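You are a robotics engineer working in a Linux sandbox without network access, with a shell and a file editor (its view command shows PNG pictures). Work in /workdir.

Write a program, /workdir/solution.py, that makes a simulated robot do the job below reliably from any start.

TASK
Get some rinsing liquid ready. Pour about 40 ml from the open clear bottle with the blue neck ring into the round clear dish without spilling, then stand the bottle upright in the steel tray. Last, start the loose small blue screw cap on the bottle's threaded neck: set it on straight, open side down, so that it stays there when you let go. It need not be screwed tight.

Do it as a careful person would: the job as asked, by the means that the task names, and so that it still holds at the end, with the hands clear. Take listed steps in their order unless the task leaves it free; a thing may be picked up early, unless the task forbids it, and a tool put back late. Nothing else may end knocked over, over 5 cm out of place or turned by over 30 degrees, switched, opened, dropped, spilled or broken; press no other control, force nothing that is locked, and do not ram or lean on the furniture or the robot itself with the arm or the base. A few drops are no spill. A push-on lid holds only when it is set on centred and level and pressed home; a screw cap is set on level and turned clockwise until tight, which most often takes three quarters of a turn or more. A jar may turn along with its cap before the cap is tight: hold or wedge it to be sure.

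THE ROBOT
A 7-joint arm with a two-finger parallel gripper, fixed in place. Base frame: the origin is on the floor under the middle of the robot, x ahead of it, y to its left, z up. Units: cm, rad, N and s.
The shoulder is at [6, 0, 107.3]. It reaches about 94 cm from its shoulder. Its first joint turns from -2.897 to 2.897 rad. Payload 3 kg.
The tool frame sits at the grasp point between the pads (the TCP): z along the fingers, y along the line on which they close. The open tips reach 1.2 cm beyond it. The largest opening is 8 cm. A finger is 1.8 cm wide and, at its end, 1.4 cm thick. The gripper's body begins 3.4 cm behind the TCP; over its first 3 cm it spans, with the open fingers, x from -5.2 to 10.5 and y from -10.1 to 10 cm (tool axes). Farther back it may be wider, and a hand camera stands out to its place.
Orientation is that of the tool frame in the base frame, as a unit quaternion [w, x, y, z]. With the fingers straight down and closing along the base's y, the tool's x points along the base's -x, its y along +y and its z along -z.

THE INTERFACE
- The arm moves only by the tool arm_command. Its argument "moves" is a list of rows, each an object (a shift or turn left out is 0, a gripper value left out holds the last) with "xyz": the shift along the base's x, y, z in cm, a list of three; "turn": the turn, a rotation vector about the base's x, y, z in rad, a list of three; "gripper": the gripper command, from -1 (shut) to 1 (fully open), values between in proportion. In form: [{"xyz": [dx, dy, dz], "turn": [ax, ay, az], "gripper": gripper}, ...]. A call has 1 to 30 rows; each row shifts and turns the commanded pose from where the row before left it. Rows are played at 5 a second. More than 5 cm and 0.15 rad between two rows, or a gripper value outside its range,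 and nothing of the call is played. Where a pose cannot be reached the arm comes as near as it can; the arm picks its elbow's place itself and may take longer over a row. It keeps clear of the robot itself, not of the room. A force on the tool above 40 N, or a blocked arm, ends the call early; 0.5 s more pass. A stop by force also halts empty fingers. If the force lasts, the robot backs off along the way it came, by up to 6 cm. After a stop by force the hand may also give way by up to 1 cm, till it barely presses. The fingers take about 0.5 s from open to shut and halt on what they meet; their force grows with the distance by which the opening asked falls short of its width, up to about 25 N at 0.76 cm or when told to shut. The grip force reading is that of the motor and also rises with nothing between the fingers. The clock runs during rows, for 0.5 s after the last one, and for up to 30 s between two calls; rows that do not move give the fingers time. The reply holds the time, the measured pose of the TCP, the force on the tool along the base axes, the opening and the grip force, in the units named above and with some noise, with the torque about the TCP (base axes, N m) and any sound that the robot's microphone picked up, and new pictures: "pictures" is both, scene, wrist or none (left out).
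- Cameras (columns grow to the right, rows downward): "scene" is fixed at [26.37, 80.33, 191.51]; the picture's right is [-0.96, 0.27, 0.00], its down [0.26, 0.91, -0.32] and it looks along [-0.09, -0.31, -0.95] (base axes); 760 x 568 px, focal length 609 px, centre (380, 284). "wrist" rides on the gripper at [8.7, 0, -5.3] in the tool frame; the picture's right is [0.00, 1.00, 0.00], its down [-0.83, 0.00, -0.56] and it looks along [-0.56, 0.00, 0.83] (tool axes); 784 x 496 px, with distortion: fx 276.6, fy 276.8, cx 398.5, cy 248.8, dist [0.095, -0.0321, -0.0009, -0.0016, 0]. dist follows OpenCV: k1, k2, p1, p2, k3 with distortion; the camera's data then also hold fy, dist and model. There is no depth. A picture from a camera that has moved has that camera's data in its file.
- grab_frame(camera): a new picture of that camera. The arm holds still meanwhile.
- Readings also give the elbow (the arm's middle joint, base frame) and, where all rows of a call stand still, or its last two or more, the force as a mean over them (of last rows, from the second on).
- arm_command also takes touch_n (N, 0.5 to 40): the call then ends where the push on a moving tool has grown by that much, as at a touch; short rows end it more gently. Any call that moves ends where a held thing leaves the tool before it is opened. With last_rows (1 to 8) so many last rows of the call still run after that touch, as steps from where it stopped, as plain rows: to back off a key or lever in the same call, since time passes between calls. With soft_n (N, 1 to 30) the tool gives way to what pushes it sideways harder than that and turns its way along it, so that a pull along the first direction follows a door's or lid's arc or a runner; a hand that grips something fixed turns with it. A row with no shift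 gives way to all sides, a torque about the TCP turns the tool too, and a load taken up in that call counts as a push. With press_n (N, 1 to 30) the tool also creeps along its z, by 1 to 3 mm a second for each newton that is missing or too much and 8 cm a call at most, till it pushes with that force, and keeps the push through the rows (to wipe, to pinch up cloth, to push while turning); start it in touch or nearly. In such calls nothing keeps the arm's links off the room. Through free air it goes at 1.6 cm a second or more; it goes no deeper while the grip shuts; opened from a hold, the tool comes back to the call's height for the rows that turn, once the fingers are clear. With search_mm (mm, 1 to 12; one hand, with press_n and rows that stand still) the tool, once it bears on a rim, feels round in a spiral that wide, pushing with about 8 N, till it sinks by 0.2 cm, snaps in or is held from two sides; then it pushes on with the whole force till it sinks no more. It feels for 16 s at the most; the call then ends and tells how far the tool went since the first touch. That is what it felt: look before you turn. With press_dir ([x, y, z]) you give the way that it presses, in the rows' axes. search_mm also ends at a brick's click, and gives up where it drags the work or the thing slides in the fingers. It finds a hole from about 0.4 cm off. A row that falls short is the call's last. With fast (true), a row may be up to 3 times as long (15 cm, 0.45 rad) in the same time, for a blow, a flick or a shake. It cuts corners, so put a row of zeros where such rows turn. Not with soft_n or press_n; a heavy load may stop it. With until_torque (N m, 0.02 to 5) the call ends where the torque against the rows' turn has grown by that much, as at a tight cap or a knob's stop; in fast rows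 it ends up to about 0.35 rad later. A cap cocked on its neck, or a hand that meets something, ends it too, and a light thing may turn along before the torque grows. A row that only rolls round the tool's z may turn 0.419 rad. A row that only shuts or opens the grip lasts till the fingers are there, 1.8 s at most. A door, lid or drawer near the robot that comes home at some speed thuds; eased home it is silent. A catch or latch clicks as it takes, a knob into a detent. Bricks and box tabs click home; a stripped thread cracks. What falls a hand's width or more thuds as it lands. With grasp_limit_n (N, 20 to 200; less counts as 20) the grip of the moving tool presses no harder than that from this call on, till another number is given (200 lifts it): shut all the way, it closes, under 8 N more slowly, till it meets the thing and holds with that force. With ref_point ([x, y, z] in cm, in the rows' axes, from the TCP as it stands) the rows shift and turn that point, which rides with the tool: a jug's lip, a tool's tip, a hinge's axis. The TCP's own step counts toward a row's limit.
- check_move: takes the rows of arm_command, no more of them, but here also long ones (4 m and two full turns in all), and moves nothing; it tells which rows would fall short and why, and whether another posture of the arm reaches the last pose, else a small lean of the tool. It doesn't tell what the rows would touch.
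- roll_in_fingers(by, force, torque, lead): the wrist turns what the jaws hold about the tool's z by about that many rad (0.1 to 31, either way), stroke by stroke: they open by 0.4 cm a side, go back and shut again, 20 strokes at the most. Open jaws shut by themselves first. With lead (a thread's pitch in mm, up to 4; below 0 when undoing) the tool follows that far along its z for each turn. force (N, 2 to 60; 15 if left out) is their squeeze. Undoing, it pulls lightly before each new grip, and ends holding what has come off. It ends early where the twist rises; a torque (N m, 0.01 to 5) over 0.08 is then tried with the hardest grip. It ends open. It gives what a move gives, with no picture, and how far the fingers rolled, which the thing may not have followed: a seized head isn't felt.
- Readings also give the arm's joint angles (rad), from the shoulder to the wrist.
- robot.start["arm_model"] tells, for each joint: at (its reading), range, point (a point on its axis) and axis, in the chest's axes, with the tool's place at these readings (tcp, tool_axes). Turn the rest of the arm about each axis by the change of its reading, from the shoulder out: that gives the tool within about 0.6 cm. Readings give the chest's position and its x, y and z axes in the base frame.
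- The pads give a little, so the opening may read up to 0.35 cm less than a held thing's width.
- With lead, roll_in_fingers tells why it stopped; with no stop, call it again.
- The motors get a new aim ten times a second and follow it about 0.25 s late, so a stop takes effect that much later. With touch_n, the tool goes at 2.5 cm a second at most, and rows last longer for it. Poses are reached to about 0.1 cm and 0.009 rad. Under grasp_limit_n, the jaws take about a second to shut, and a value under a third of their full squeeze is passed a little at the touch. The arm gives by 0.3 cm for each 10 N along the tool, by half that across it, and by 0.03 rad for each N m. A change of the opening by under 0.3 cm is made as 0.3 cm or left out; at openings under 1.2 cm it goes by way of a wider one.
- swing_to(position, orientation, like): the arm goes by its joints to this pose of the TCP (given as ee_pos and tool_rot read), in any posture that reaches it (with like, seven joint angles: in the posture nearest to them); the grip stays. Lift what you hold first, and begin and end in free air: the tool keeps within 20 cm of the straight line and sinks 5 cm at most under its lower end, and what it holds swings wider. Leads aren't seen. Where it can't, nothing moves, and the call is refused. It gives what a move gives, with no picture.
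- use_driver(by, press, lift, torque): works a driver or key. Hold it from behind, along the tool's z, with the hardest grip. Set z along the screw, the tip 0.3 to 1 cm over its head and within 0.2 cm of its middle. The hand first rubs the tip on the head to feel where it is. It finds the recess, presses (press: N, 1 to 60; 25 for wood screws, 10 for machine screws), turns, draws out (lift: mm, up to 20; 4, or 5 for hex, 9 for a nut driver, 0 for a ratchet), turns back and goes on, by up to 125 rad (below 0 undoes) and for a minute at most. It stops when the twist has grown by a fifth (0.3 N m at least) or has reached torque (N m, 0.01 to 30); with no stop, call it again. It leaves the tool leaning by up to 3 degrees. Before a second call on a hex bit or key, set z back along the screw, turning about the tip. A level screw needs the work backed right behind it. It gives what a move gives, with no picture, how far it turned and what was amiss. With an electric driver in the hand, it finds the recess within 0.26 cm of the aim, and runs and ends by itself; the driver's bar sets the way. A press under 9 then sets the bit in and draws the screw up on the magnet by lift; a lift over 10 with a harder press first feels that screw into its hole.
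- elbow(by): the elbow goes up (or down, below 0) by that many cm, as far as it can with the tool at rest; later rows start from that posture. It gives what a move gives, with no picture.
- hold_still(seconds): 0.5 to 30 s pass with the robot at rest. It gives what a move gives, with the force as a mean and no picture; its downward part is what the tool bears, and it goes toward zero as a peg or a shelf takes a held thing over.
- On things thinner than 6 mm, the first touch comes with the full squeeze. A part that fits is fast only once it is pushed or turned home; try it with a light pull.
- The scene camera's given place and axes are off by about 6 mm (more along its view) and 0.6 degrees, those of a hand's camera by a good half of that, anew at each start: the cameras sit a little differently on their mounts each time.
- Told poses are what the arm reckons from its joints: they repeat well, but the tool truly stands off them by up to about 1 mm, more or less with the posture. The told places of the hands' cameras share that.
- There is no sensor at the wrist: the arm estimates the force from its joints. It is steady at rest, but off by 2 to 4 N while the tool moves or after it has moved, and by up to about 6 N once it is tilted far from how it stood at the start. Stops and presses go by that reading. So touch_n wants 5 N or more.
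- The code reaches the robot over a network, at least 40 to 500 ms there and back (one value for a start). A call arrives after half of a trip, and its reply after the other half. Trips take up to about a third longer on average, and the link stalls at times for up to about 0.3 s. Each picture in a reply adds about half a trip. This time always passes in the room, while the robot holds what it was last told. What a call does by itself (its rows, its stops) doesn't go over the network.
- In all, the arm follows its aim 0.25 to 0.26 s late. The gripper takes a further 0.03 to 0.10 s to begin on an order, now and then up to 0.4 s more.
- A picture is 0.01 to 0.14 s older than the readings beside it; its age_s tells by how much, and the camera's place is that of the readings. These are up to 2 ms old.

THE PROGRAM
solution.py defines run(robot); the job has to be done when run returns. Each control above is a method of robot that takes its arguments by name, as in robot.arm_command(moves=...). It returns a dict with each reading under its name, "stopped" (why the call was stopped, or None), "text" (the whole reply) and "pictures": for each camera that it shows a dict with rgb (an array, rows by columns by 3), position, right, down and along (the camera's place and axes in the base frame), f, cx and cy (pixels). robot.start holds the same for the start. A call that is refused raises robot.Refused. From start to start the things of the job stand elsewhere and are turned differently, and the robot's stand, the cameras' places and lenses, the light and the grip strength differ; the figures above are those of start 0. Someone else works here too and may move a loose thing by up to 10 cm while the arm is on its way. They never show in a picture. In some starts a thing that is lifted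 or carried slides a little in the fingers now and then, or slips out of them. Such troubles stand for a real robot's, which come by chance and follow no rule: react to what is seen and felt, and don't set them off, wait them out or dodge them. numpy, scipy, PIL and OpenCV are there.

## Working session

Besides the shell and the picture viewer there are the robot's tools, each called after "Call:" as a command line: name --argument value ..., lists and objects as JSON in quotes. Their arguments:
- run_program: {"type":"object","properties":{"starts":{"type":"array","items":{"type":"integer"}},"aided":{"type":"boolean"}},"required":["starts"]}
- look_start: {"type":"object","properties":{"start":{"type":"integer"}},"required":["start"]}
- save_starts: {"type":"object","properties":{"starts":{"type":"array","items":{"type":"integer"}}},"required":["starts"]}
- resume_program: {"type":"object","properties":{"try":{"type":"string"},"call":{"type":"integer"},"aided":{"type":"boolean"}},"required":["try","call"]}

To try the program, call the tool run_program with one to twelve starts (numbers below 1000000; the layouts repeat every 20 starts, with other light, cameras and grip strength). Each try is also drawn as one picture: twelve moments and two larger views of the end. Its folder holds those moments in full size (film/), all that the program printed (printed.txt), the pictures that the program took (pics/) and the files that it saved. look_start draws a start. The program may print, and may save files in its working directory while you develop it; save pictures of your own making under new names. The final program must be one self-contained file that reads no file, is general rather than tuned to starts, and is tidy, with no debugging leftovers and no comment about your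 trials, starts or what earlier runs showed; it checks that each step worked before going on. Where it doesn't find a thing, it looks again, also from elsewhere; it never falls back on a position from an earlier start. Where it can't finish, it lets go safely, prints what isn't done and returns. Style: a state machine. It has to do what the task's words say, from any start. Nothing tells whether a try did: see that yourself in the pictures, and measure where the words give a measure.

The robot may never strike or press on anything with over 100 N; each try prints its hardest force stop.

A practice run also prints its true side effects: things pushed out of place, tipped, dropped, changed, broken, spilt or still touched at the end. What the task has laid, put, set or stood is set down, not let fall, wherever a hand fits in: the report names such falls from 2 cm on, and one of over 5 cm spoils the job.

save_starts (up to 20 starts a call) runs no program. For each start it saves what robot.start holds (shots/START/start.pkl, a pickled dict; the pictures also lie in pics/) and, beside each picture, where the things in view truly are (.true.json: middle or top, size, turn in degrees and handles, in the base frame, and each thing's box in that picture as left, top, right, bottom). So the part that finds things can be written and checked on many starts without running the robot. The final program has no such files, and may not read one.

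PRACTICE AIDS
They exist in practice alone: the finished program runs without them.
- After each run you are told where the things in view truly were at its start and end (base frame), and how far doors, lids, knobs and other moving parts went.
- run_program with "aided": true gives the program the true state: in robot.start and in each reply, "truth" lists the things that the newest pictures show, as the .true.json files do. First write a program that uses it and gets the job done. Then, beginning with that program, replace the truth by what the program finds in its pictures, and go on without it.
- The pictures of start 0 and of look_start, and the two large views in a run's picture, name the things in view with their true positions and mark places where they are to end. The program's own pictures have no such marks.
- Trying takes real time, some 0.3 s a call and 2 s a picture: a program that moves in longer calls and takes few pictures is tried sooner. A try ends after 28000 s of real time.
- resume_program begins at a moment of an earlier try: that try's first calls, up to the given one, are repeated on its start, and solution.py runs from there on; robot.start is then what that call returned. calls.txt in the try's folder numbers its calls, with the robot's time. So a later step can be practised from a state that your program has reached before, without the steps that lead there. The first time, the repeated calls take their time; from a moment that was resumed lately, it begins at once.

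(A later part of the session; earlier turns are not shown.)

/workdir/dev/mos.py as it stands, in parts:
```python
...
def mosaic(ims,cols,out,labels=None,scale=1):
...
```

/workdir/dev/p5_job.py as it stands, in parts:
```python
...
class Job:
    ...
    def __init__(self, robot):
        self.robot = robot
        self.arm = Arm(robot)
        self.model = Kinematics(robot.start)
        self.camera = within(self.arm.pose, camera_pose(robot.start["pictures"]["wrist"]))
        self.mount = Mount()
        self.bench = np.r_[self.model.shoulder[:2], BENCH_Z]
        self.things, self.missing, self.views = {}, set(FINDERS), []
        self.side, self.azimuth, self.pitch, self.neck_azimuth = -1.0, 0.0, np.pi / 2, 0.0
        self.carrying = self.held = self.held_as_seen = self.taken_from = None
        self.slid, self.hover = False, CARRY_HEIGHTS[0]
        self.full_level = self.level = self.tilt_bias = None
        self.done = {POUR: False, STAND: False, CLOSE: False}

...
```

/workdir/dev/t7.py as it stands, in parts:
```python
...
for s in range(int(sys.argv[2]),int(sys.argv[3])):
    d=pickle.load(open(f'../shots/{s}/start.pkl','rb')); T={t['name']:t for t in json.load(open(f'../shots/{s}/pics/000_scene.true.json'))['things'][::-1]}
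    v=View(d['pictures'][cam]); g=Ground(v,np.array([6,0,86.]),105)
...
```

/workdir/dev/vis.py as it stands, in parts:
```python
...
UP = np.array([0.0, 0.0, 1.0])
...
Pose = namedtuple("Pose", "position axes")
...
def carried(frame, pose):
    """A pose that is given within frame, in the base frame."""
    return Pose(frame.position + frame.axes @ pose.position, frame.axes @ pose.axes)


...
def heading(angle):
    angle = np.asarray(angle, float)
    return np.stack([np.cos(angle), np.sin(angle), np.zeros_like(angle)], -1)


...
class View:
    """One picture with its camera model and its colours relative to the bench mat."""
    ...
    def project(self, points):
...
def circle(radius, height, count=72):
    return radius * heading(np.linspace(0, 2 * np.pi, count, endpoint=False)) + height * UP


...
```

Call:
run_program --starts '[42,43,44,45,46,47,48,49,50,51]' --aided true

```text
start 42: the program ran to its end; ended at 157 s after 111 calls; force stops 0; side effects: none; picture: runs/030_start42/film.png
truly, at the start (base frame, cm): alcohol bottle middle [21.5, 57.6, 93.4], turned -85.0 degrees; rinsing dish middle [35.3, 57.3, 88.0], turned 81.0 degrees; steel parts tray top [14.6, 69.9, 86.3], turned 15.0 degrees; lid middle [7.0, 60.0, 86.8], turned 0.0 degrees; steel parts tray middle [14.6, 69.9, 87.1], turned 17.0 degrees
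truly, at the end (base frame, cm): alcohol bottle middle [14.5, 70.1, 93.8], turned -114.0 degrees; rinsing dish middle [35.3, 57.3, 88.0], turned 81.0 degrees; lid middle [14.5, 70.1, 101.0], turned -58.0 degrees; steel parts tray middle [14.6, 69.9, 87.1], turned 17.0 degrees; wire splice middle [18.0, 80.5, 86.3], turned -5.0 degrees; green circuit board middle [5.0, 81.0, 86.7], turned 5.0 degrees; precision screwdriver middle [33.5, 87.1, 86.8], turned -104.0 degrees; blue circuit board middle [5.0, 92.0, 86.7], turned 12.0 degrees; red circuit board middle [16.0, 95.0, 86.7], turned -8.0 degrees; marker pen middle [-10.5, 78.5, 86.9], turned 4.0 degrees; aluminium work block middle [-10.0, 86.0, 87.0], turned 20.0 degrees; insulating tape middle [28.0, 97.0, 86.9], turned 0.0 degrees; cell charger button middle [7.8, 102.5, 88.2], slid to -0.0 (shut 0.0, open 0.2); precision screwdriver middle [-6.7, 93.5, 86.8], turned -66.0 degrees
truly, parts that move: cell tester button slides from 0 (shut) to 2 (open) mm: -0 at the start, -0 to -0 on the way, -0 at the end; hot air gun switch turns from -12 (shut) to 12 (open) degrees: -12 at the start, -12 to -12 on the way, -12 at the end; cell charger button slides from 0 (shut) to 2 (open) mm: -0 at the start, -0 to -0 on the way, -0 at the end
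** HACK bottle [7, 5]
** HACK dish [6, 5]
the dish has been moved
DOSE tilt 84.52 from 7.32 got 6.08 bias 0.11
DOSE tilt 85.79 from 6.08 got 5.54 bias 0.16
STANDING poured 38.7
try [0. 0.] [ 0.028 -0.009 -0.514] [0.7, 0.4, -0.4]
cap on neck [-0.078  0.103 -0.057]
done: start the cap on the neck

start 43: the program ran to its end; ended at 274 s after 167 calls; force stops 0; side effects: none; picture: runs/030_start43/film.png
truly, at the start (base frame, cm): alcohol bottle middle [65.5, 18.9, 93.4], turned 174.0 degrees; rinsing dish middle [74.7, 8.7, 88.0], turned -78.0 degrees; steel parts tray top [32.2, 42.9, 86.3], turned -34.0 degrees; lid middle [47.4, 30.4, 86.8], turned -45.0 degrees
truly, at the end (base frame, cm): alcohol bottle middle [32.1, 42.9, 93.8], turned 159.0 degrees; rinsing dish middle [74.7, 8.7, 88.0], turned -78.0 degrees; lid middle [32.1, 42.9, 101.0], turned -106.0 degrees; steel parts tray middle [32.2, 42.9, 87.1], turned -32.0 degrees; marker pen middle [48.1, 55.9, 86.9], turned -41.0 degrees; aluminium work block middle [53.7, 60.8, 87.0], turned -25.0 degrees; green circuit board middle [60.8, 46.7, 86.7], turned -40.0 degrees
truly, parts that move: carton lid turns from 0 (shut) to 120 (open) degrees: -0 at the start, -0 to -0 on the way, -0 at the end; cell tester button slides from 0 (shut) to 2 (open) mm: -0 at the start, -0 to -0 on the way, -0 at the end; cell charger button slides from 0 (shut) to 2 (open) mm: -0 at the start, -0 to -0 on the way, -0 at the end
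** HACK bottle [4, -4]
DOSE tilt 85.00 from 7.30 got 5.72 bias -0.22
DOSE tilt 85.51 from 5.72 got 5.64 bias 0.11
DOSE tilt 85.30 from 5.64 got 5.64 bias -0.10
DOSE tilt 85.71 from 5.64 got 5.64 bias 0.31
DOSE tilt 85.82 from 5.64 got 5.32 bias -0.31
STANDING poured 40.4
try [0. 0.] [-0.022 -0.008 -0.534] [0.5, 1.0, 1.8]
cap on neck [-0.123  0.179 -0.026]
done: start the cap on the neck

start 44: the program ran to its end; ended at 185 s after 123 calls; force stops 0; side effects: none; picture: runs/030_start44/film.png
truly, at the start (base frame, cm): alcohol bottle middle [16.0, 70.5, 93.4], turned 170.0 degrees; rinsing dish middle [37.3, 69.0, 88.0], turned 149.0 degrees; steel parts tray top [1.8, 68.6, 86.3], turned 3.0 degrees; lid middle [7.0, 60.0, 86.8], turned 0.0 degrees
truly, at the end (base frame, cm): alcohol bottle middle [0.3, 68.4, 93.8], turned 124.0 degrees; rinsing dish middle [37.3, 69.0, 88.0], turned 149.0 degrees; lid middle [0.3, 68.4, 101.0], turned -61.0 degrees; steel parts tray middle [1.8, 68.6, 87.1], turned 5.0 degrees; green circuit board middle [5.0, 81.0, 86.7], turned 5.0 degrees; marker pen middle [-10.5, 78.5, 86.9], turned 4.0 degrees; aluminium work block middle [-10.0, 86.0, 87.0], turned 20.0 degrees; wire splice middle [18.0, 80.5, 86.3], turned -5.0 degrees; blue circuit board middle [5.0, 92.0, 86.7], turned 12.0 degrees; precision screwdriver middle [-6.7, 93.5, 86.8], turned -66.0 degrees; red circuit board middle [16.0, 95.0, 86.7], turned -8.0 degrees; cell charger button middle [7.8, 102.5, 88.2], slid to -0.0 (shut 0.0, open 0.2)
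truly, parts that move: cell tester button slides from 0 (shut) to 2 (open) mm: -0 at the start, -0 to -0 on the way, -0 at the end; cell charger button slides from 0 (shut) to 2 (open) mm: -0 at the start, -0 to -0 on the way, -0 at the end
** HACK bottle [4.009 6.923]
DOSE tilt 84.94 from 7.38 got 5.70 bias -0.33
DOSE tilt 85.29 from 5.70 got 5.56 bias -0.29
STANDING poured 38.7
try [0. 0.] [ 0.028  0.026 -0.471] [-0.5, -1.1, 2.5]
cap on neck [-0.016  0.009 -0.063]
done: start the cap on the neck

start 45: the program ran to its end; ended at 238 s after 187 calls; force stops 0; side effects: none; picture: runs/030_start45/film.png
truly, at the start (base frame, cm): alcohol bottle middle [24.2, 73.8, 93.4], turned 51.0 degrees; rinsing dish middle [52.5, 67.3, 88.0], turned 122.0 degrees; steel parts tray top [1.3, 65.0, 86.3], turned -66.0 degrees; lid middle [12.0, 60.0, 86.8], turned 0.0 degrees
truly, at the end (base frame, cm): alcohol bottle middle [1.2, 65.0, 93.8], turned 73.0 degrees; rinsing dish middle [52.5, 67.3, 88.0], turned 122.0 degrees; lid middle [1.2, 65.0, 101.0], turned -57.0 degrees; steel parts tray middle [1.3, 65.0, 87.1], turned -64.0 degrees; marker pen middle [-5.5, 78.5, 86.9], turned 4.0 degrees; green circuit board middle [10.0, 81.0, 86.7], turned 5.0 degrees; aluminium work block middle [-5.0, 86.0, 87.0], turned 20.0 degrees; wire splice middle [23.0, 80.5, 86.3], turned -5.0 degrees; precision screwdriver middle [-1.7, 93.5, 86.8], turned -66.0 degrees; blue circuit board middle [10.0, 92.0, 86.7], turned 12.0 degrees
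truly, parts that move: cell tester button slides from 0 (shut) to 2 (open) mm: -0 at the start, -0 to -0 on the way, -0 at the end; cell charger button slides from 0 (shut) to 2 (open) mm: -0 at the start, -0 to -0 on the way, -0 at the end; hot air gun switch turns from -12 (shut) to 12 (open) degrees: -12 at the start, -12 to -12 on the way, -12 at the end; alcohol spray bottle trigger turns from 0 (shut) to 20 (open) degrees: -0 at the start, -0 to -0 on the way, -0 at the end
DOSE tilt 84.49 from 7.36 got 6.16 bias 0.25
DOSE tilt 85.63 from 6.16 got 5.72 bias 0.40
DOSE tilt 85.86 from 5.72 got 5.54 bias 0.23
** HACK tray [6, -6]
trouble: the bottle does not meet the tray's floor
STANDING poured 39.5
STANDING poured 39.5
try [0. 0.] [ 0.016 -0.037 -0.475] [0.1, -0.4, 0.6]
cap on neck [-0.014  0.1   -0.042]
done: start the cap on the neck

start 46: the program ran to its end; ended at 220 s after 149 calls; force stops 0; side effects: none; picture: runs/030_start46/film.png
truly, at the start (base frame, cm): alcohol bottle middle [57.9, 26.3, 93.4], turned -42.0 degrees; rinsing dish middle [83.6, 14.1, 88.0], turned -137.0 degrees; steel parts tray top [39.4, 52.5, 86.3], turned 133.0 degrees; lid middle [47.4, 37.5, 86.8], turned -45.0 degrees
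truly, at the end (base frame, cm): alcohol bottle middle [37.9, 51.2, 93.8], turned -38.0 degrees; rinsing dish middle [83.6, 14.1, 88.0], turned -137.0 degrees; steel parts tray top [39.0, 52.2, 86.3], turned 131.0 degrees; lid middle [37.9, 51.2, 101.0], turned -96.0 degrees; steel parts tray middle [39.0, 52.2, 87.1], turned 133.0 degrees; marker pen middle [48.1, 63.0, 86.9], turned -41.0 degrees; aluminium work block middle [53.7, 67.9, 87.0], turned -25.0 degrees; green circuit board middle [60.8, 53.8, 86.7], turned -40.0 degrees; precision screwdriver middle [61.4, 70.9, 86.8], turned -111.0 degrees; blue circuit board middle [68.6, 61.5, 86.7], turned -33.0 degrees; wire splice middle [69.7, 44.2, 86.3], turned -50.0 degrees; solder wire dispenser middle [47.3, 82.0, 86.7], turned 45.0 degrees
truly, parts that move: cell tester button slides from 0 (shut) to 2 (open) mm: -0 at the start, -0 to -0 on the way, -0 at the end; alcohol spray bottle trigger turns from 0 (shut) to 20 (open) degrees: -0 at the start, -0 to -0 on the way, -0 at the end; cell charger button slides from 0 (shut) to 2 (open) mm: -0 at the start, -0 to -0 on the way, -0 at the end; carton lid turns from 0 (shut) to 120 (open) degrees: -0 at the start, -0 to -0 on the way, -0 at the end
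DOSE tilt 84.95 from 7.30 got 5.80 bias -0.09
DOSE tilt 85.57 from 5.80 got 5.36 bias -0.46
** HACK cap [6, -5]
** HACK bottle [1.5, 1.0]
trouble: the bottle has been moved
try [0. 0.] [ 0.039  0.032 -0.532] [-0.8, -2.5, 1.3]
cap on neck [-0.041  0.016 -0.019]
done: start the cap on the neck

start 47: the program ran to its end; ended at 248 s after 143 calls; force stops 0; side effects: none; picture: runs/030_start47/film.png
truly, at the start (base frame, cm): alcohol bottle middle [25.2, 53.6, 93.4], turned -16.0 degrees; rinsing dish middle [30.8, 70.3, 88.0], turned -22.0 degrees; steel parts tray top [12.1, 70.8, 86.3], turned -9.0 degrees; lid middle [12.0, 60.0, 86.8], turned 0.0 degrees
truly, at the end (base frame, cm): alcohol bottle middle [10.8, 71.0, 93.8], turned 3.0 degrees; rinsing dish middle [30.8, 70.3, 88.0], turned -21.0 degrees; steel parts tray top [12.1, 70.8, 86.3], turned -9.0 degrees; lid middle [10.8, 71.0, 101.0], turned -50.0 degrees; steel parts tray middle [12.1, 70.8, 87.1], turned -7.0 degrees; green circuit board middle [10.0, 81.0, 86.7], turned 5.0 degrees; wire splice middle [23.0, 80.5, 86.3], turned -5.0 degrees; marker pen middle [-5.5, 78.5, 86.9], turned 4.0 degrees; aluminium work block middle [-5.0, 86.0, 87.0], turned 20.0 degrees; blue circuit board middle [10.0, 92.0, 86.7], turned 12.0 degrees; precision screwdriver middle [-1.7, 93.5, 86.8], turned -66.0 degrees; red circuit board middle [21.0, 95.0, 86.7], turned -8.0 degrees; cell charger button middle [12.8, 102.5, 88.2], slid to -0.0 (shut 0.0, open 0.2); precision screwdriver middle [38.5, 87.1, 86.8], turned -104.0 degrees; insulating tape middle [33.0, 97.0, 86.9], turned 0.0 degrees
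truly, parts that move: cell tester button slides from 0 (shut) to 2 (open) mm: -0 at the start, -0 to -0 on the way, -0 at the end; cell charger button slides from 0 (shut) to 2 (open) mm: -0 at the start, -0 to -0 on the way, -0 at the end
DOSE tilt 84.78 from 7.26 got 6.02 bias 0.23
DOSE tilt 86.31 from 6.02 got 5.16 bias -0.18
STANDING poured 44.6
~~ ['heard: thud']
** HACK drop
trouble: the cap is not in the fingers as it was
try [0. 0.] [0.039 0.065 0.029] [-0.7, -1.8, 8.6]
try [0.1 0. ] [ 0.026 -0.019 -0.521] [-0.9, -0.1, 0.9]
cap on neck [ 0.173  0.107 -0.014]
done: start the cap on the neck

start 48: the program ran to its end; ended at 223 s after 142 calls; force stops 0; side effects: none; picture: runs/030_start48/film.png
truly, at the start (base frame, cm): alcohol bottle middle [27.9, 57.2, 93.4], turned -96.0 degrees; rinsing dish middle [51.7, 50.9, 88.0], turned -178.0 degrees; steel parts tray top [8.8, 58.2, 86.3], turned -94.0 degrees; lid middle [17.0, 55.0, 86.8], turned 0.0 degrees; steel parts tray middle [8.8, 58.2, 87.1], turned -92.0 degrees
truly, at the end (base frame, cm): alcohol bottle middle [8.9, 59.7, 93.8], turned -74.0 degrees; rinsing dish middle [51.7, 50.9, 88.0], turned -178.0 degrees; lid middle [8.9, 59.7, 101.0], turned -59.0 degrees; steel parts tray middle [8.8, 58.2, 87.1], turned -92.0 degrees; marker pen middle [-0.5, 73.5, 86.9], turned 4.0 degrees; green circuit board middle [15.0, 76.0, 86.7], turned 5.0 degrees; aluminium work block middle [0.0, 81.0, 87.0], turned 20.0 degrees; wire splice middle [28.0, 75.5, 86.3], turned -5.0 degrees; blue circuit board middle [15.0, 87.0, 86.7], turned 12.0 degrees; precision screwdriver middle [3.3, 88.5, 86.8], turned -66.0 degrees
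truly, parts that move: cell charger button slides from 0 (shut) to 2 (open) mm: -0 at the start, -0 to -0 on the way, -0 at the end; cell tester button slides from 0 (shut) to 2 (open) mm: -0 at the start, -0 to -0 on the way, -0 at the end
DOSE tilt 84.73 from 7.30 got 5.84 bias -0.22
DOSE tilt 85.63 from 5.84 got 5.32 bias -0.50
STANDING poured 38.2
~~ ['heard: thud']
** HACK drop
trouble: the cap is not in the fingers as it was
try [0. 0.] [ 0.014  0.034 -0.545] [0.7, -0.4, 0.8]
cap on neck [ 0.048 -0.052 -0.1  ]
done: start the cap on the neck

start 49: the program ran to its end; ended at 237 s after 149 calls; force stops 0; side effects: none; picture: runs/030_start49/film.png
truly, at the start (base frame, cm): alcohol bottle middle [78.6, 15.2, 93.4], turned -151.0 degrees; rinsing dish middle [64.3, 24.9, 88.0], turned 145.0 degrees; steel parts tray top [41.0, 54.3, 86.3], turned 30.0 degrees; lid middle [47.4, 37.5, 86.8], turned -45.0 degrees; steel parts tray middle [41.0, 54.3, 87.1], turned 32.0 degrees
truly, at the end (base frame, cm): alcohol bottle middle [41.0, 54.4, 93.8], turned -137.0 degrees; rinsing dish middle [64.3, 24.9, 88.0], turned 145.0 degrees; lid middle [41.0, 54.4, 101.0], turned -97.0 degrees; steel parts tray middle [41.0, 54.3, 87.1], turned 31.0 degrees; marker pen middle [48.1, 63.0, 86.9], turned -41.0 degrees; aluminium work block middle [53.7, 67.9, 87.0], turned -25.0 degrees; green circuit board middle [60.8, 53.8, 86.7], turned -40.0 degrees; precision screwdriver middle [61.4, 70.9, 86.8], turned -111.0 degrees; time knob middle [49.6, 89.4, 131.3], turned to 0.0 degrees (shut 0.0, open 270.0); blue circuit board middle [68.6, 61.5, 86.7], turned -33.0 degrees; solder wire dispenser middle [47.3, 82.0, 86.7], turned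 45.0 degrees; scale knob middle [45.9, 93.4, 131.3], turned to 0.0 degrees (shut 0.0, open 270.0); wire splice middle [69.7, 44.2, 86.3], turned -50.0 degrees
truly, parts that move: time knob turns from 0 (shut) to 270 (open) degrees: 0 at the start, 0 to 0 on the way, 0 at the end; scale knob turns from 0 (shut) to 270 (open) degrees: 0 at the start, 0 to 0 on the way, 0 at the end; cell tester button slides from 0 (shut) to 2 (open) mm: -0 at the start, -0 to -0 on the way, -0 at the end; cell charger button slides from 0 (shut) to 2 (open) mm: -0 at the start, -0 to -0 on the way, -0 at the end
DOSE tilt 84.50 from 7.34 got 5.94 bias -0.23
DOSE tilt 85.62 from 5.94 got 5.46 bias -0.19
STANDING poured 39.5
~~ ['heard: thud']
** HACK drop
trouble: the cap is not in the fingers as it was
try [0. 0.] [ 0.048 -0.023 -0.532] [1.2, 0.0, 2.5]
cap on neck [-0.017  0.095 -0.031]
done: start the cap on the neck

start 50: the program ran to its end; ended at 219 s after 169 calls; force stops 0; side effects: none; picture: runs/030_start50/film.png
truly, at the start (base frame, cm): alcohol bottle middle [29.3, 48.3, 93.4], turned -49.0 degrees; rinsing dish middle [54.2, 61.2, 88.0], turned -45.0 degrees; steel parts tray top [4.0, 61.5, 86.3], turned -20.0 degrees; lid middle [17.0, 55.0, 86.8], turned 0.0 degrees
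truly, at the end (base frame, cm): alcohol bottle middle [4.0, 61.5, 93.8], turned -12.0 degrees; rinsing dish middle [54.2, 61.2, 88.0], turned -45.0 degrees; lid middle [4.0, 61.5, 101.0], turned -54.0 degrees; steel parts tray middle [4.0, 61.5, 87.1], turned -19.0 degrees; marker pen middle [-0.5, 73.5, 86.9], turned 4.0 degrees; green circuit board middle [15.0, 76.0, 86.7], turned 5.0 degrees; aluminium work block middle [0.0, 81.0, 87.0], turned 20.0 degrees; precision screwdriver middle [3.3, 88.5, 86.8], turned -66.0 degrees; blue circuit board middle [15.0, 87.0, 86.7], turned 12.0 degrees; wire splice middle [28.0, 75.5, 86.3], turned -5.0 degrees; solder wire dispenser middle [-14.5, 86.4, 86.7], turned 90.0 degrees
truly, parts that move: cell tester button slides from 0 (shut) to 2 (open) mm: -0 at the start, -0 to -0 on the way, -0 at the end; cell charger button slides from 0 (shut) to 2 (open) mm: -0 at the start, -0 to -0 on the way, -0 at the end
DOSE tilt 84.61 from 7.32 got 6.02 bias 0.06
DOSE tilt 85.87 from 6.02 got 5.56 bias 0.28
** HACK tray [0, 4]
trouble: the bottle does not meet the tray's floor
STANDING poured 38.7
STANDING poured 37.0
try [0. 0.] [-0.005  0.038 -0.478] [-0.3, -1.1, 0.3]
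cap on neck [-0.054  0.093 -0.069]
done: start the cap on the neck

start 51: the program ran to its end; ended at 310 s after 218 calls; force stops 0; side effects: spilled 11 ml or g; something was spilt; picture: runs/030_start51/film.png
truly, at the start (base frame, cm): alcohol bottle middle [41.9, 58.7, 93.4], turned -101.0 degrees; rinsing dish middle [25.3, 61.0, 88.0], turned 20.0 degrees; steel parts tray top [0.5, 69.2, 86.3], turned -88.0 degrees; lid middle [12.0, 65.0, 86.8], turned 0.0 degrees
truly, at the end (base frame, cm): alcohol bottle middle [35.8, 31.4, 7.4], turned -28.0 degrees; rinsing dish middle [25.3, 61.0, 88.0], turned 20.0 degrees; steel parts tray top [0.5, 69.2, 86.3], turned -88.0 degrees; lid middle [12.0, 65.0, 86.8], turned 0.0 degrees; steel parts tray middle [0.5, 69.2, 87.1], turned -86.0 degrees
truly, parts that move: cell tester button slides from 0 (shut) to 2 (open) mm: -0 at the start, -0 to -0 on the way, -0 at the end
** HACK dish [5, -4]
trouble: the dish is not under the lip
STANDING poured 0.4
the bottle has slid by 0.78 cm
trouble: the bottle has slipped down in the fingers
** MOVED bottle (array([35.8, 53.4, 93.3]), 71) -> [35.8 31.4  7.4] call 72 tilt 0
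~~ ['heard: thud']
trouble: the bottle is not in view
trouble: it found no way there; nothing moved
trouble: it found no way there; nothing moved
trouble: it found no way there; nothing moved
trouble: it found no way there; nothing moved
trouble: it found no way there; nothing moved
trouble: it found no way there; nothing moved
trouble: it found no way there; nothing moved
trouble: it found no way there; nothing moved
trouble: it found no way there; nothing moved
trouble: it found no way there; nothing moved
trouble: it found no way there; nothing moved
trouble: it found no way there; nothing moved
trouble: it found no way there; nothing moved
trouble: it found no way there; nothing moved
trouble: it found no way there; nothing moved
trouble: it found no way there; nothing moved
trouble: it found no way there; nothing moved
307 s: give_up
NOT done: pour 40 ml into the dish
NOT done: stand the bottle in the tray
NOT done: start the cap on the neck
```

```bash
cd /workdir/dev; cut -c1-190 ../runs/030_start51/full.txt | sed -n 25,90p; sed -n 28,75p ../runs/030_start51/calls.txt | cut -c1-160
```

```text
    see dish [24.945 61.124 86.   ] score 0.55 err [-0.355  0.124  0.   ] 
    see cap [11.756 65.118 86.   ] score 1.00 err [-0.244  0.118  0.   ] 
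26 s: grasp_bottle
    see bottle [41.817 58.769 85.989] score 1.00 err [-0.083  0.069 -0.011] [-0.125  0.138  0.301  0.006 -0.002 -0.003]
    level 7.64 clear 0.69
    see bottle [41.815 58.776 85.989] score 1.00 err [-0.085  0.076 -0.011] [-0.137  0.114  0.274  0.005 -0.001 -0.004]
    level 7.32 clear 0.74
    see bottle [41.81  58.778 85.997] score 1.00 err [-0.09   0.078 -0.003] [-0.151  0.114  0.257  0.006 -0.    -0.004]
    level 7.34 clear 0.89
    see tray [ 0.451 69.198 85.997] score 0.99 err [-0.049 -0.002 -0.003] 
    see cap [12.019 65.056 85.997] score 1.00 err [ 0.019  0.056 -0.003] 
    see dish [25.214 61.037 85.997] score 0.89 err [-0.086  0.037 -0.003] 
    see cap [11.953 65.042 85.997] score 1.00 err [-0.047  0.042 -0.003] 
    see dish [25.226 61.038 85.997] score 0.70 err [-0.074  0.038 -0.003] 
    see cap [11.836 65.069 85.997] score 0.75 err [-0.164  0.069 -0.003] 
    see dish [25.208 61.048 85.997] score 0.60 err [-0.092  0.048 -0.003] 
    see cap [12.092 64.993 85.997] score 1.00 err [ 0.092 -0.007 -0.003] 
    bottle in hand [-8.022 -0.095  0.047] held [-8.033  0.039  0.034] across 0.000 along 0.000 5.49 21.6 43.2
    level 7.34 clear 0.85
43 s: judge_amount
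  0.0 ml poured so far
    glance dish (2.06, np.float64(0.98))
    glance tray (1.95, np.float64(0.99))
    glance cap (2.07, np.float64(1.0))
43 s: pour
** HACK dish [5, -4]
    bottle in hand [-8.025 -0.096  0.052] held [-8.033  0.039  0.034] across 0.000 along 0.006 5.49 21.9 46.3
    bottle in hand [-8.022 -0.097  0.047] held [-8.033  0.039  0.034] across 0.002 along 0.000 5.49 22.0 50.0
    bottle in hand [-8.042 -0.076  0.006] held [-8.033  0.039  0.034] across 0.043 along -0.024 5.45 21.0 54.4
    see dish [30.324 55.171 85.997] score 0.19 err [ 5.024 -5.829 -0.003] 
  trouble: the dish is not under the lip
54 s: recover
    bottle in hand [-8.05  -0.079  0.014] held [-8.033  0.039  0.034] across 0.044 along -0.013 5.45 21.0 62.0
    lowered to [-0.02  0.05  0.04] 6.0
    level 7.32 clear 0.73
    STANDING poured 0.4
76 s: survey
    see dish [23.919 59.444 85.997] score 0.98 err [-1.381 -1.556 -0.003] 
76 s: view_tray
    see tray [ 0.471 69.201 85.997] score 0.98 err [-0.029  0.001 -0.003] 
    see cap [12.063 65.058 85.997] score 1.00 err [ 0.063  0.058 -0.003] 
84 s: view_dish
    see dish [25.228 61.023 85.997] score 0.89 err [-0.072  0.023 -0.003] 
87 s: view_bottle
    side -1.0 [0.14, 0.42, 0.5]
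    side 1.0 [0.5, 0.46, 0.48]
    see bottle [41.809 58.874 85.997] score 0.96 err [-0.091  0.074 -0.003] [-0.151  0.114  0.257  0.006 -0.    -0.004]
    see bottle [41.852 58.845 86.399] score 1.00 err [-0.048  0.045  0.399] [-0.151  0.114  0.257  0.006 -0.    -0.004]
    see bottle [41.787 58.835 86.065] score 1.00 err [-0.113  0.035  0.065] [-0.14   0.131  0.254  0.006 -0.001 -0.005]
    see bottle [41.803 58.844 86.046] score 1.00 err [-0.097  0.044  0.046] [-0.131  0.138  0.257  0.006 -0.001 -0.005]
    see tray [ 0.448 69.216 85.997] score 0.98 err [-0.052  0.016 -0.003] 
    see cap [12.044 65.084 85.997] score 1.00 err [ 0.044  0.084 -0.003] 
    see dish [25.212 61.044 85.997] score 0.89 err [-0.088  0.044 -0.003] 
    see cap [11.907 65.006 85.997] score 1.00 err [-0.093  0.006 -0.003] 
    see dish [25.245 61.099 85.997] score 0.68 err [-0.055  0.099 -0.003] 
    see cap [12.021 65.097 85.997] score 1.00 err [ 0.021  0.097 -0.003] 
    see dish [25.283 61.    85.997] score 0.58 err [-0.017 -0.    -0.003] 
    see cap [12.037 65.006 85.997] score 0.96 err [ 0.037  0.006 -0.003] 
103 s: grasp_bottle
    see bottle [41.793 58.845 86.045] score 1.00 err [-0.107  0.045  0.045] [-0.128  0.135  0.261  0.006 -0.001 -0.004]
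    level 7.36 clear 0.67
    see bottle [41.79  58.847 86.032] score 1.00 err [-0.11   0.047  0.032] [-0.12   0.125  0.257  0.006 -0.002 -0.003]
    level 7.30 clear 0.79
    see bottle [41.796 58.85  86.02 ] score 1.00 err [-0.104  0.05   0.02 ] [-0.117  0.108  0.258  0.005 -0.002 -0.003]
    level 7.30 clear 0.89
    see tray [ 0.442 69.195 85.997] score 0.98 err [-0.058 -0.005 -0.003] 
28 54.4 s arm_command
29 54.8 s grab_frame
30 58.8 s arm_command
31 62.0 s arm_command
32 62.4 s grab_frame
33 65.2 s arm_command
34 68.3 s arm_command
35 70.8 s arm_command
36 71.2 s grab_frame
37 73.7 s arm_command
38 75.6 s arm_command
39 76.0 s grab_frame
40 78.8 s arm_command
41 81.7 s swing_to
42 84.5 s swing_to
43 84.9 s grab_frame
44 87.0 s swing_to
45 87.4 s grab_frame
46 90.3 s arm_command
47 93.4 s swing_to
48 96.5 s swing_to
49 96.8 s grab_frame
50 99.4 s arm_command
51 99.8 s grab_frame
52 102.7 s arm_command
53 103.1 s grab_frame
54 109.0 s arm_command
55 109.4 s grab_frame
56 111.9 s arm_command
57 112.3 s grab_frame
58 114.6 s arm_command
59 115.0 s grab_frame
60 118.1 s arm_command
61 120.0 s arm_command
62 120.3 s grab_frame
63 121.0 s grab_frame
64 122.9 s arm_command
65 123.3 s grab_frame
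66 126.7 s arm_command
67 127.0 s grab_frame
68 129.2 s arm_command
69 132.1 s arm_command
70 134.6 s arm_command
71 135.0 s grab_frame
72 137.5 s arm_command
73 138.6 s arm_command
74 140.5 s arm_command
75 143.5 s swing_to
```

View /workdir/runs/030_start51/film.png

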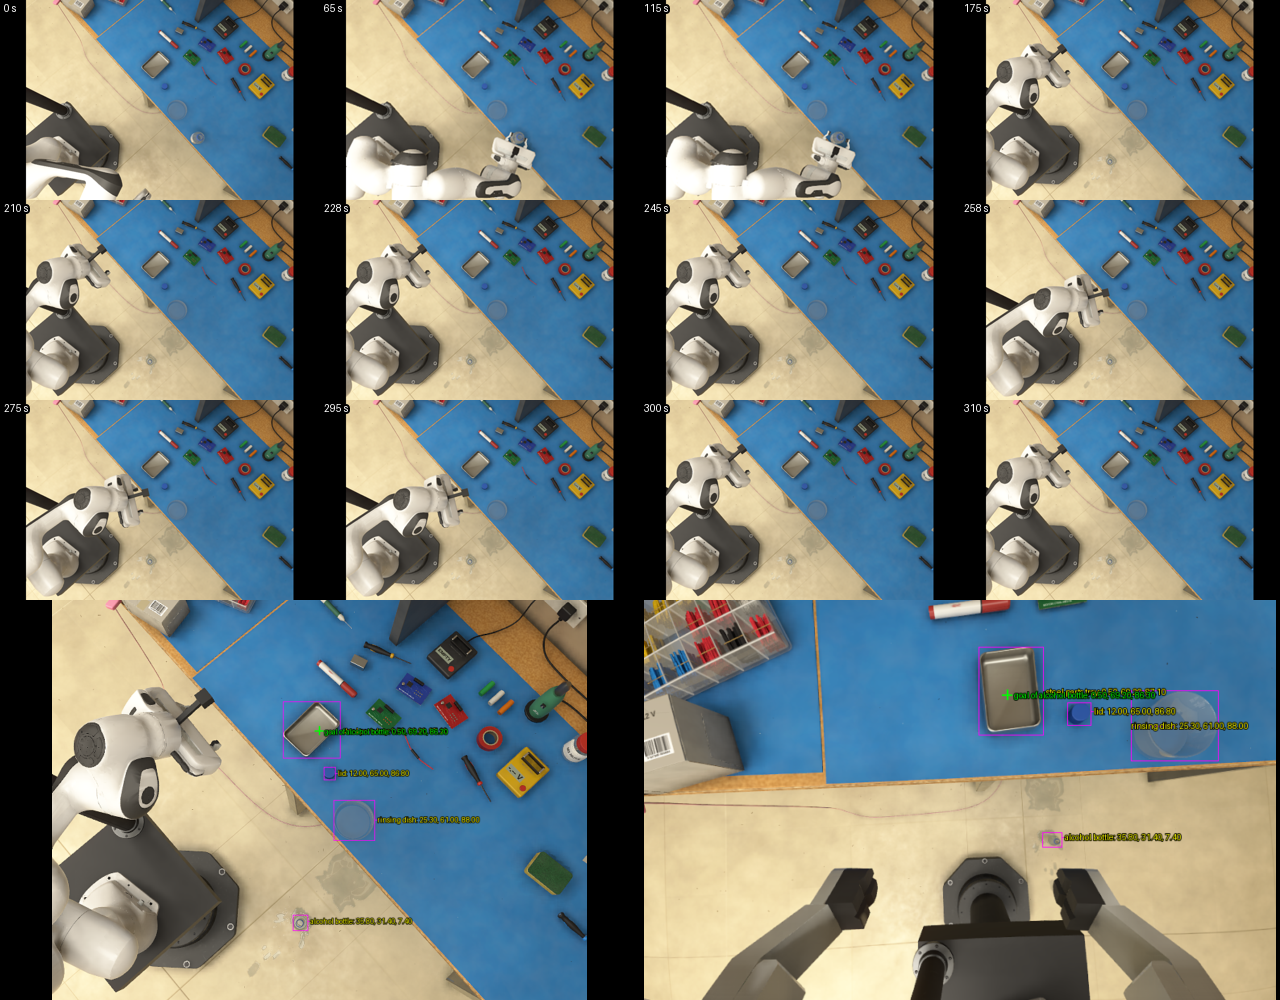

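```bash
cd /workdir/dev; for r in ../runs/0{1[5-9],2*,3*}_*; do if [ -f $r/full.txt ] && grep -q "bottle has sl\|not in the fingers" $r/full.txt; then echo "$r: $(grep -E 'slid by|trouble|~~|!!' $r/full.txt | sed 's/the bottle has //; s/  */ /g' | cut -c1-70 | head -12 | tr '\n' '|')"; fi; done; cut -c1-190 ../runs/030_start51/full.txt | sed -n 96,125p
```

```text
../runs/019_start0:  trouble: the bottle is not in the fingers as it was| trouble: the bottle is not in the fingers as it was| slid by 0.09 cm| trouble: the bottle does not meet the tray's floor|
../runs/019_start12:  slid by 2.84 cm| trouble: slid down in the fingers| slid by 0.04 cm| slid by 0.04 cm| the cap has slid by 0.27 cm| the cap has slid by 0.11 cm|
../runs/019_start14:  slid by 1.39 cm| slid by 0.15 cm| slid by 0.13 cm| slid by 0.04 cm|
../runs/019_start16:  slid by 0.05 cm|
../runs/019_start4:  trouble: the cap is not in the fingers as it was|
../runs/019_start6:  slid by 0.05 cm| slid by 2.61 cm| trouble: slid down in the fingers| slid by 2.56 cm| trouble: slid down in the fingers|
../runs/019_start7:  slid by 0.25 cm| slid by 0.04 cm| slid by 0.08 cm| slid by 0.21 cm| slid by 2.50 cm| trouble: slid down in the fingers| slid by 0.04 cm|
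../runs/020_start12:  slid by 0.61 cm| slid by 0.28 cm| trouble: the arm stopped short: out of reach| trouble: the arm stopped short: out of reach| slid by 0.12 cm| slid by 1.71 cm| trouble: slipped down in the fingers|
../runs/020_start35:  slid by 0.08 cm| slid by 0.50 cm|
../runs/027_start25:  slid by 0.31 cm| the cap has slid by 0.29 cm|
../runs/027_start29:  slid by 0.25 cm| the cap has slid by 0.08 cm|
../runs/029_start50:  slid by 0.15 cm|
../runs/030_start47:  ~~ ['heard: thud']| trouble: the cap is not in the fingers as it was|
../runs/030_start48:  ~~ ['heard: thud']| trouble: the cap is not in the fingers as it was|
../runs/030_start49:  ~~ ['heard: thud']| trouble: the cap is not in the fingers as it was|
../runs/030_start51:  trouble: the dish is not under the lip| slid by 0.78 cm| trouble: slipped down in the fingers| ~~ ['heard: thud']| trouble: the bottle is not in view| trouble: it found no way there; nothing moved| trouble: it found no way there; nothing moved| trouble: it found no way there; nothing moved| trouble: it found no way there; nothing moved| trouble: it found no way there; nothing moved| trouble: it found no way there; nothing moved| trouble: it found no way there; nothing moved|
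    see dish [25.308 61.029 85.997] score 0.58 err [ 0.008  0.029 -0.003] 
    see cap [12.067 65.044 85.997] score 0.98 err [ 0.067  0.044 -0.003] 
    bottle in hand [-8.034 -0.043 -0.017] held [-8.03   0.018  0.047] across 0.000 along 0.000 5.45 21.7 120.0
    level 7.28 clear 0.86
120 s: judge_amount
  0.8 ml poured so far
    glance dish (2.11, np.float64(0.98))
    glance tray (1.94, np.float64(0.99))
    glance cap (2.07, np.float64(1.0))
120 s: pour
    bottle in hand [-8.039 -0.045 -0.01 ] held [-8.03   0.018  0.047] across 0.002 along 0.009 5.45 21.9 122.9
    bottle in hand [-8.811 -0.067  0.036] held [-8.03   0.018  0.047] across 0.579 along 0.522 5.43 21.4 126.7
  the bottle has slid by 0.78 cm
  trouble: the bottle has slipped down in the fingers
127 s: recover
    lowered to [ 0.057 -0.012  0.016] 6.0
   ** MOVED bottle (array([35.8, 53.4, 93.3]), 71) -> [35.8 31.4  7.4] call 72 tilt 0
   ~~ ['heard: thud']
139 s: survey
139 s: view_tray
    see tray [ 0.441 69.212 85.997] score 0.98 err [-0.059  0.012 -0.003] 
    see cap [12.004 65.069 85.997] score 1.00 err [ 0.004  0.069 -0.003] 
146 s: view_dish
    see dish [25.268 61.047 85.997] score 0.86 err [-0.032  0.047 -0.003] 
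149 s: view_bottle
    side -1.0 [0.29, 0.42, 0.5]
    side 1.0 [0.5, 0.46, 0.48]
  trouble: the bottle is not in view
155 s: recover
155 s: survey
```

```bash
cd /workdir/dev; cat t32.py; cat mos.py; python3 - <<'E'
import pickle,numpy as np,glob
for s in range(20):
    d=pickle.load(open(f'/workdir/shots/{s}/start.pkl','rb'))
    import json
    f=glob.glob(f'/workdir/shots/{s}/pics/*scene*.true.json')[0]; T=json.load(open(f))
    T=T if isinstance(T,list) else T.get('things',T)
    print(s,[(t['name'][:6],t.get('centre',t.get('top'))[:2]) for t in T if t['name'] in('alcohol bottle','lid','rinsing dish','steel parts tray')])
E
```

```text
import pickle,json,numpy as np
from vis import *
NM={'bottle':'alcohol bottle','cap':'lid','dish':'rinsing dish','tray':'steel parts tray'}
E={k:[] for k in NM}
for k in range(60):
    st=pickle.load(open(f'../shots/{k}/start.pkl','rb'))
    T={t['name']:np.array(t.get('centre',t.get('top'))) for t in json.load(open(f'../shots/{k}/pics/000_scene.true.json'))['things']}
    v=View(st['pictures']['scene'])
    for n in NM:
        s=find(n,v,np.array([6,0,86.]),92)
        if s is None or NM[n] not in T: print(k,n,s,NM[n] in T); continue
        E[n].append((flat_distance(s.foot,T[NM[n]]),s.score))
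for n in NM: e=np.array(E[n]); print(n,np.sort(e[:,0])[-5:].round(2),np.sort(e[:,1])[:5].round(2))
import pickle,sys,cv2,numpy as np
def mosaic(ims,cols,out,labels=None,scale=1):
    ims=[cv2.resize(np.ascontiguousarray(i),None,fx=scale,fy=scale,interpolation=cv2.INTER_CUBIC if scale>1 else cv2.INTER_AREA) for i in ims]
    h=max(i.shape[0] for i in ims); w=max(i.shape[1] for i in ims)
    T=[]
    for k,i in enumerate(ims):
        if i.ndim==2: i=np.dstack([i]*3)
        t=np.zeros((h,w,3),np.uint8); t[:i.shape[0],:i.shape[1]]=i
        if labels: cv2.putText(t,str(labels[k]),(4,16),0,0.55,(255,255,0),2)
        T.append(t)
    while len(T)%cols: T.append(T[0]*0)
    cv2.imwrite(out,np.vstack([np.hstack(T[i:i+cols]) for i in range(0,len(T),cols)])[:,:,::-1])
if __name__=='__main__':
    L=pickle.load(open(f'/workdir/runs/{sys.argv[1]}/log.pkl','rb'))
    idx=[int(x) for x in sys.argv[3].split(',')]
    cols=int(sys.argv[4]); sc=float(sys.argv[5])
    crop=[int(x) for x in sys.argv[6].split(',')] if len(sys.argv)>6 else (0,0,9999,9999)
    mosaic([L[i]['pictures'][sys.argv[2]]['rgb'][crop[1]:crop[3],crop[0]:crop[2]] for i in idx],cols,'/workdir/pics/v.png',[f"{i} {L[i]['tag']}" for i in idx],sc)
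0 [('alcoho', [26.5, 78.0]), ('rinsin', [44.3, 67.2]), ('steel ', [-1.6, 65.6]), ('lid', [12.0, 65.0])]
1 [('alcoho', [43.9, 50.8]), ('rinsin', [55.6, 60.9]), ('steel ', [12.3, 65.2]), ('lid', [12.0, 55.0]), ('steel ', [12.3, 65.2])]
2 [('alcoho', [21.5, 57.6]), ('rinsin', [35.3, 57.3]), ('steel ', [14.6, 69.9]), ('lid', [7.0, 60.0]), ('steel ', [14.6, 69.9])]
3 [('alcoho', [65.5, 18.9]), ('rinsin', [74.7, 8.6]), ('steel ', [32.2, 42.9]), ('lid', [47.4, 30.4]), ('steel ', [32.2, 42.9])]
4 [('alcoho', [16.0, 70.5]), ('rinsin', [37.3, 69.0]), ('steel ', [1.8, 68.6]), ('lid', [7.0, 60.0])]
5 [('alcoho', [24.2, 73.8]), ('rinsin', [52.5, 67.3]), ('steel ', [1.3, 65.0]), ('lid', [12.0, 60.0]), ('steel ', [1.3, 65.0])]
6 [('alcoho', [57.9, 26.3]), ('rinsin', [83.6, 14.1]), ('steel ', [39.4, 52.5]), ('lid', [47.4, 37.5]), ('steel ', [39.4, 52.5])]
7 [('alcoho', [25.2, 53.6]), ('rinsin', [30.8, 70.3]), ('steel ', [12.1, 70.8]), ('lid', [12.0, 60.0])]
8 [('alcoho', [27.9, 57.2]), ('rinsin', [51.7, 50.9]), ('steel ', [8.8, 58.2]), ('lid', [17.0, 55.0]), ('steel ', [8.8, 58.2])]
9 [('alcoho', [78.6, 15.2]), ('rinsin', [64.3, 24.9]), ('steel ', [41.0, 54.3]), ('lid', [47.4, 37.5])]
10 [('alcoho', [29.3, 48.3]), ('rinsin', [54.2, 61.2]), ('steel ', [4.0, 61.5]), ('lid', [17.0, 55.0])]
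11 [('alcoho', [41.9, 58.7]), ('rinsin', [25.3, 61.0]), ('steel ', [0.5, 69.2]), ('lid', [12.0, 65.0])]
12 [('alcoho', [26.6, 71.1]), ('rinsin', [60.7, 64.5]), ('steel ', [1.3, 67.6]), ('lid', [12.0, 60.0])]
13 [('alcoho', [22.5, 60.0]), ('rinsin', [52.2, 62.0]), ('steel ', [9.3, 66.8]), ('lid', [7.0, 55.0]), ('steel ', [9.3, 66.8])]
14 [('alcoho', [57.5, 16.8]), ('rinsin', [72.5, 0.4]), ('steel ', [37.4, 48.2]), ('lid', [47.4, 30.4]), ('steel ', [37.4, 48.2])]
15 [('alcoho', [17.7, 61.0]), ('rinsin', [54.6, 64.4]), ('steel ', [5.0, 72.0]), ('lid', [7.0, 60.0])]
16 [('alcoho', [26.2, 64.6]), ('rinsin', [53.5, 70.9]), ('steel ', [-0.2, 50.8]), ('lid', [12.0, 55.0])]
17 [('alcoho', [21.8, 72.8]), ('rinsin', [50.9, 56.5]), ('steel ', [2.5, 60.7]), ('lid', [12.0, 60.0])]
18 [('alcoho', [28.8, 50.6]), ('rinsin', [48.1, 67.5]), ('steel ', [4.0, 61.2]), ('lid', [12.0, 55.0]), ('steel ', [4.0, 61.2])]
19 [('alcoho', [55.1, 15.3]), ('rinsin', [75.3, 1.2]), ('steel ', [29.1, 45.2]), ('lid', [43.8, 33.9]), ('steel ', [29.1, 45.2])]
```

```bash
cd /workdir/dev; cat > t50.py <<'E'
import pickle,glob,json,numpy as np
from vis import *
from mos import mosaic
def edge(s):
    T=json.load(open(f'../shots/{s%20}/pics/000_scene.true.json'))['things']
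    lid=[t for t in T if t['name']=='lid' and t['centre'][2]<88][0]
    n=heading(np.radians(90+lid['yaw'])); return n,n[:2]@lid['centre'][:2]-10
if __name__=='__main__':
  for r in sorted(glob.glob('/workdir/runs/02[0789]*')):
    s=int(r.split('start')[1]); n,d=edge(s)
    L=pickle.load(open(r+'/log.pkl','rb')); m={}
    for l in L:
        st=l.get('state')
        if st and st['carrying']=='bottle':
            b=carried(Pose(*st['tool']),Pose(*st['held']))
            if b.axes[2,2]>0.95: m[st['tag']]=min(m.get(st['tag'],99),round(float(b.position@n-d),1))
    print(r[14:],s%20,m)
  T=[]
  for s in (1,3,7,10,11,14):
    st=pickle.load(open(f'../shots/{s}/start.pkl','rb')); v=View(st['pictures']['scene']); n,d=edge(s); im=np.array(st['pictures']['scene']['rgb'])
    for t in np.arange(-80,80,4):
        q=v.project(n*d+t*np.cross(n,UP)+86*UP); cv2.circle(im,tuple(int(k) for k in q),1,(255,0,0),-1)
    T.append(im)
  mosaic(T,3,'/workdir/pics/v.png',scale=0.8)
E
python3 t50.py
```

```text
020_start0 0 {'grasp_bottle': 23.0, 'judge_amount': 11.6, 'pour': 11.6, 'stand_bottle': 10.6}
020_start12 12 {'grasp_bottle': 20.1, 'judge_amount': 10.4, 'pour': 10.4, 'regrip': 14.0, 'stand_bottle': 17.6}
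020_start13 13 {'grasp_bottle': 15.0, 'judge_amount': 15.0, 'pour': 14.9, 'stand_bottle': 18.5}
020_start15 15 {'grasp_bottle': 11.0, 'judge_amount': 11.0, 'pour': 10.9, 'stand_bottle': 15.8}
020_start17 17 {'grasp_bottle': 22.8, 'judge_amount': 7.6, 'pour': 7.2, 'stand_bottle': 8.8}
020_start18 18 {'grasp_bottle': 5.6, 'judge_amount': 5.6, 'pour': 5.6, 'stand_bottle': 17.9}
020_start19 19 {'grasp_bottle': 4.8, 'judge_amount': 4.8, 'pour': 4.8, 'stand_bottle': 7.6}
020_start35 15 {'grasp_bottle': 8.4, 'judge_amount': 8.4, 'pour': 8.4, 'regrip': 10.5, 'stand_bottle': 16.1}
020_start4 4 {'grasp_bottle': 20.5, 'judge_amount': 17.3, 'pour': 17.2, 'stand_bottle': 17.6}
020_start7 7 {'grasp_bottle': 3.6, 'judge_amount': 3.6, 'pour': 3.6, 'stand_bottle': 20.9}
020_start8 8 {'grasp_bottle': 12.2, 'judge_amount': 7.6, 'pour': 7.4, 'stand_bottle': 9.6}
020_start9 9 {'grasp_bottle': 16.3, 'judge_amount': 6.7, 'pour': 6.7, 'stand_bottle': 6.7}
027_start21 1 {'grasp_bottle': 5.7, 'judge_amount': 5.7, 'pour': 5.7, 'stand_bottle': 18.0}
027_start22 2 {'grasp_bottle': 7.6, 'judge_amount': 6.1, 'pour': 6.0, 'stand_bottle': 6.1}
027_start23 3 {'grasp_bottle': 14.6, 'judge_amount': 14.6, 'pour': 14.5, 'stand_bottle': 8.0}
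027_start25 5 {'grasp_bottle': 23.8, 'judge_amount': 16.4, 'pour': 15.9, 'stand_bottle': 14.9}
027_start26 6 {'grasp_bottle': 9.5, 'judge_amount': 9.5, 'pour': 9.5, 'stand_bottle': 14.9}
027_start27 7 {'grasp_bottle': 3.6, 'judge_amount': 3.6, 'pour': 3.5, 'stand_bottle': 19.2}
027_start28 8 {'grasp_bottle': 12.2, 'judge_amount': 12.2, 'pour': 7.9, 'recover': 10.1}
027_start29 9 {'grasp_bottle': 16.2, 'judge_amount': 6.8, 'pour': 6.7, 'regrip': 11.6, 'stand_bottle': 6.8}
027_start30 10 {'grasp_bottle': 3.3, 'judge_amount': 3.3, 'pour': 3.3, 'stand_bottle': 16.9}
027_start31 11 {'grasp_bottle': 3.7, 'judge_amount': 0.4, 'pour': 0.4, 'stand_bottle': 0.4}
027_start32 12 {'grasp_bottle': 21.1, 'judge_amount': 10.5, 'pour': 10.5, 'stand_bottle': 11.8}
027_start33 13 {'grasp_bottle': 15.0, 'judge_amount': 15.0, 'pour': 14.9, 'stand_bottle': 18.4}
028_start23 3 {'grasp_bottle': 14.6, 'judge_amount': 14.6, 'pour': 14.5, 'stand_bottle': 8.1}
028_start26 6 {'grasp_bottle': 9.4, 'judge_amount': 9.4, 'pour': 9.4, 'stand_bottle': 14.9}
028_start27 7 {'grasp_bottle': 3.6, 'judge_amount': 3.6, 'pour': 3.6, 'stand_bottle': 20.9}
028_start28 8 {'grasp_bottle': 12.2, 'judge_amount': 7.6, 'pour': 7.6, 'stand_bottle': 9.4}
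028_start33 13 {'grasp_bottle': 15.0, 'judge_amount': 15.0, 'pour': 14.9, 'stand_bottle': 18.7}
028_start34 14 {'grasp_bottle': 7.5, 'judge_amount': 7.5, 'pour': 7.5, 'stand_bottle': 10.2}
028_start36 16 {'grasp_bottle': 19.6, 'judge_amount': 19.6, 'pour': 19.6, 'stand_bottle': 5.9}
028_start37 17 {'grasp_bottle': 22.7, 'judge_amount': 7.6, 'pour': 7.6, 'stand_bottle': 8.8}
028_start38 18 {'grasp_bottle': 5.5, 'judge_amount': 5.5, 'pour': 5.5, 'stand_bottle': 17.6}
028_start39 19 {'grasp_bottle': 4.8, 'judge_amount': 4.8, 'pour': 4.8, 'stand_bottle': 7.6}
028_start40 0 {'grasp_bottle': 23.0, 'judge_amount': 11.6, 'pour': 11.6, 'stand_bottle': 10.8}
028_start41 1 {'grasp_bottle': 5.8, 'judge_amount': 5.8, 'pour': 5.8, 'stand_bottle': 17.9}
029_start42 2 {'grasp_bottle': 7.6, 'judge_amount': 6.2, 'pour': 6.2, 'stand_bottle': 6.2}
029_start43 3 {'grasp_bottle': 14.7, 'judge_amount': 14.7, 'pour': 14.6, 'stand_bottle': 8.1}
029_start44 4 {'grasp_bottle': 20.5, 'judge_amount': 17.3, 'pour': 17.2, 'stand_bottle': 17.6}
029_start45 5 {'grasp_bottle': 23.8, 'judge_amount': 16.2, 'pour': 16.2, 'stand_bottle': 15.0}
029_start46 6 {'grasp_bottle': 9.4, 'judge_amount': 9.4, 'pour': 9.4, 'stand_bottle': 14.8}
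029_start47 7 {'grasp_bottle': 3.6, 'judge_amount': 3.6, 'pour': 3.6, 'stand_bottle': 20.8}
029_start48 8 {'grasp_bottle': 12.2, 'judge_amount': 7.7, 'pour': 7.7, 'stand_bottle': 9.6}
029_start49 9 {'grasp_bottle': 16.3, 'judge_amount': 6.7, 'pour': 6.7, 'stand_bottle': 6.7}
029_start50 10 {'grasp_bottle': 2.9, 'judge_amount': 2.9, 'pour': 3.3, 'regrip': 3.3, 'stand_bottle': 2.9}
029_start51 11 {'grasp_bottle': 3.8, 'judge_amount': 0.5, 'pour': 0.5, 'stand_bottle': 0.6}
029_start52 12 {'grasp_bottle': 21.1, 'judge_amount': 10.4, 'pour': 10.4, 'stand_bottle': 11.9}
029_start53 13 {'grasp_bottle': 15.0, 'judge_amount': 15.0, 'pour': 14.9, 'stand_bottle': 18.7}
```

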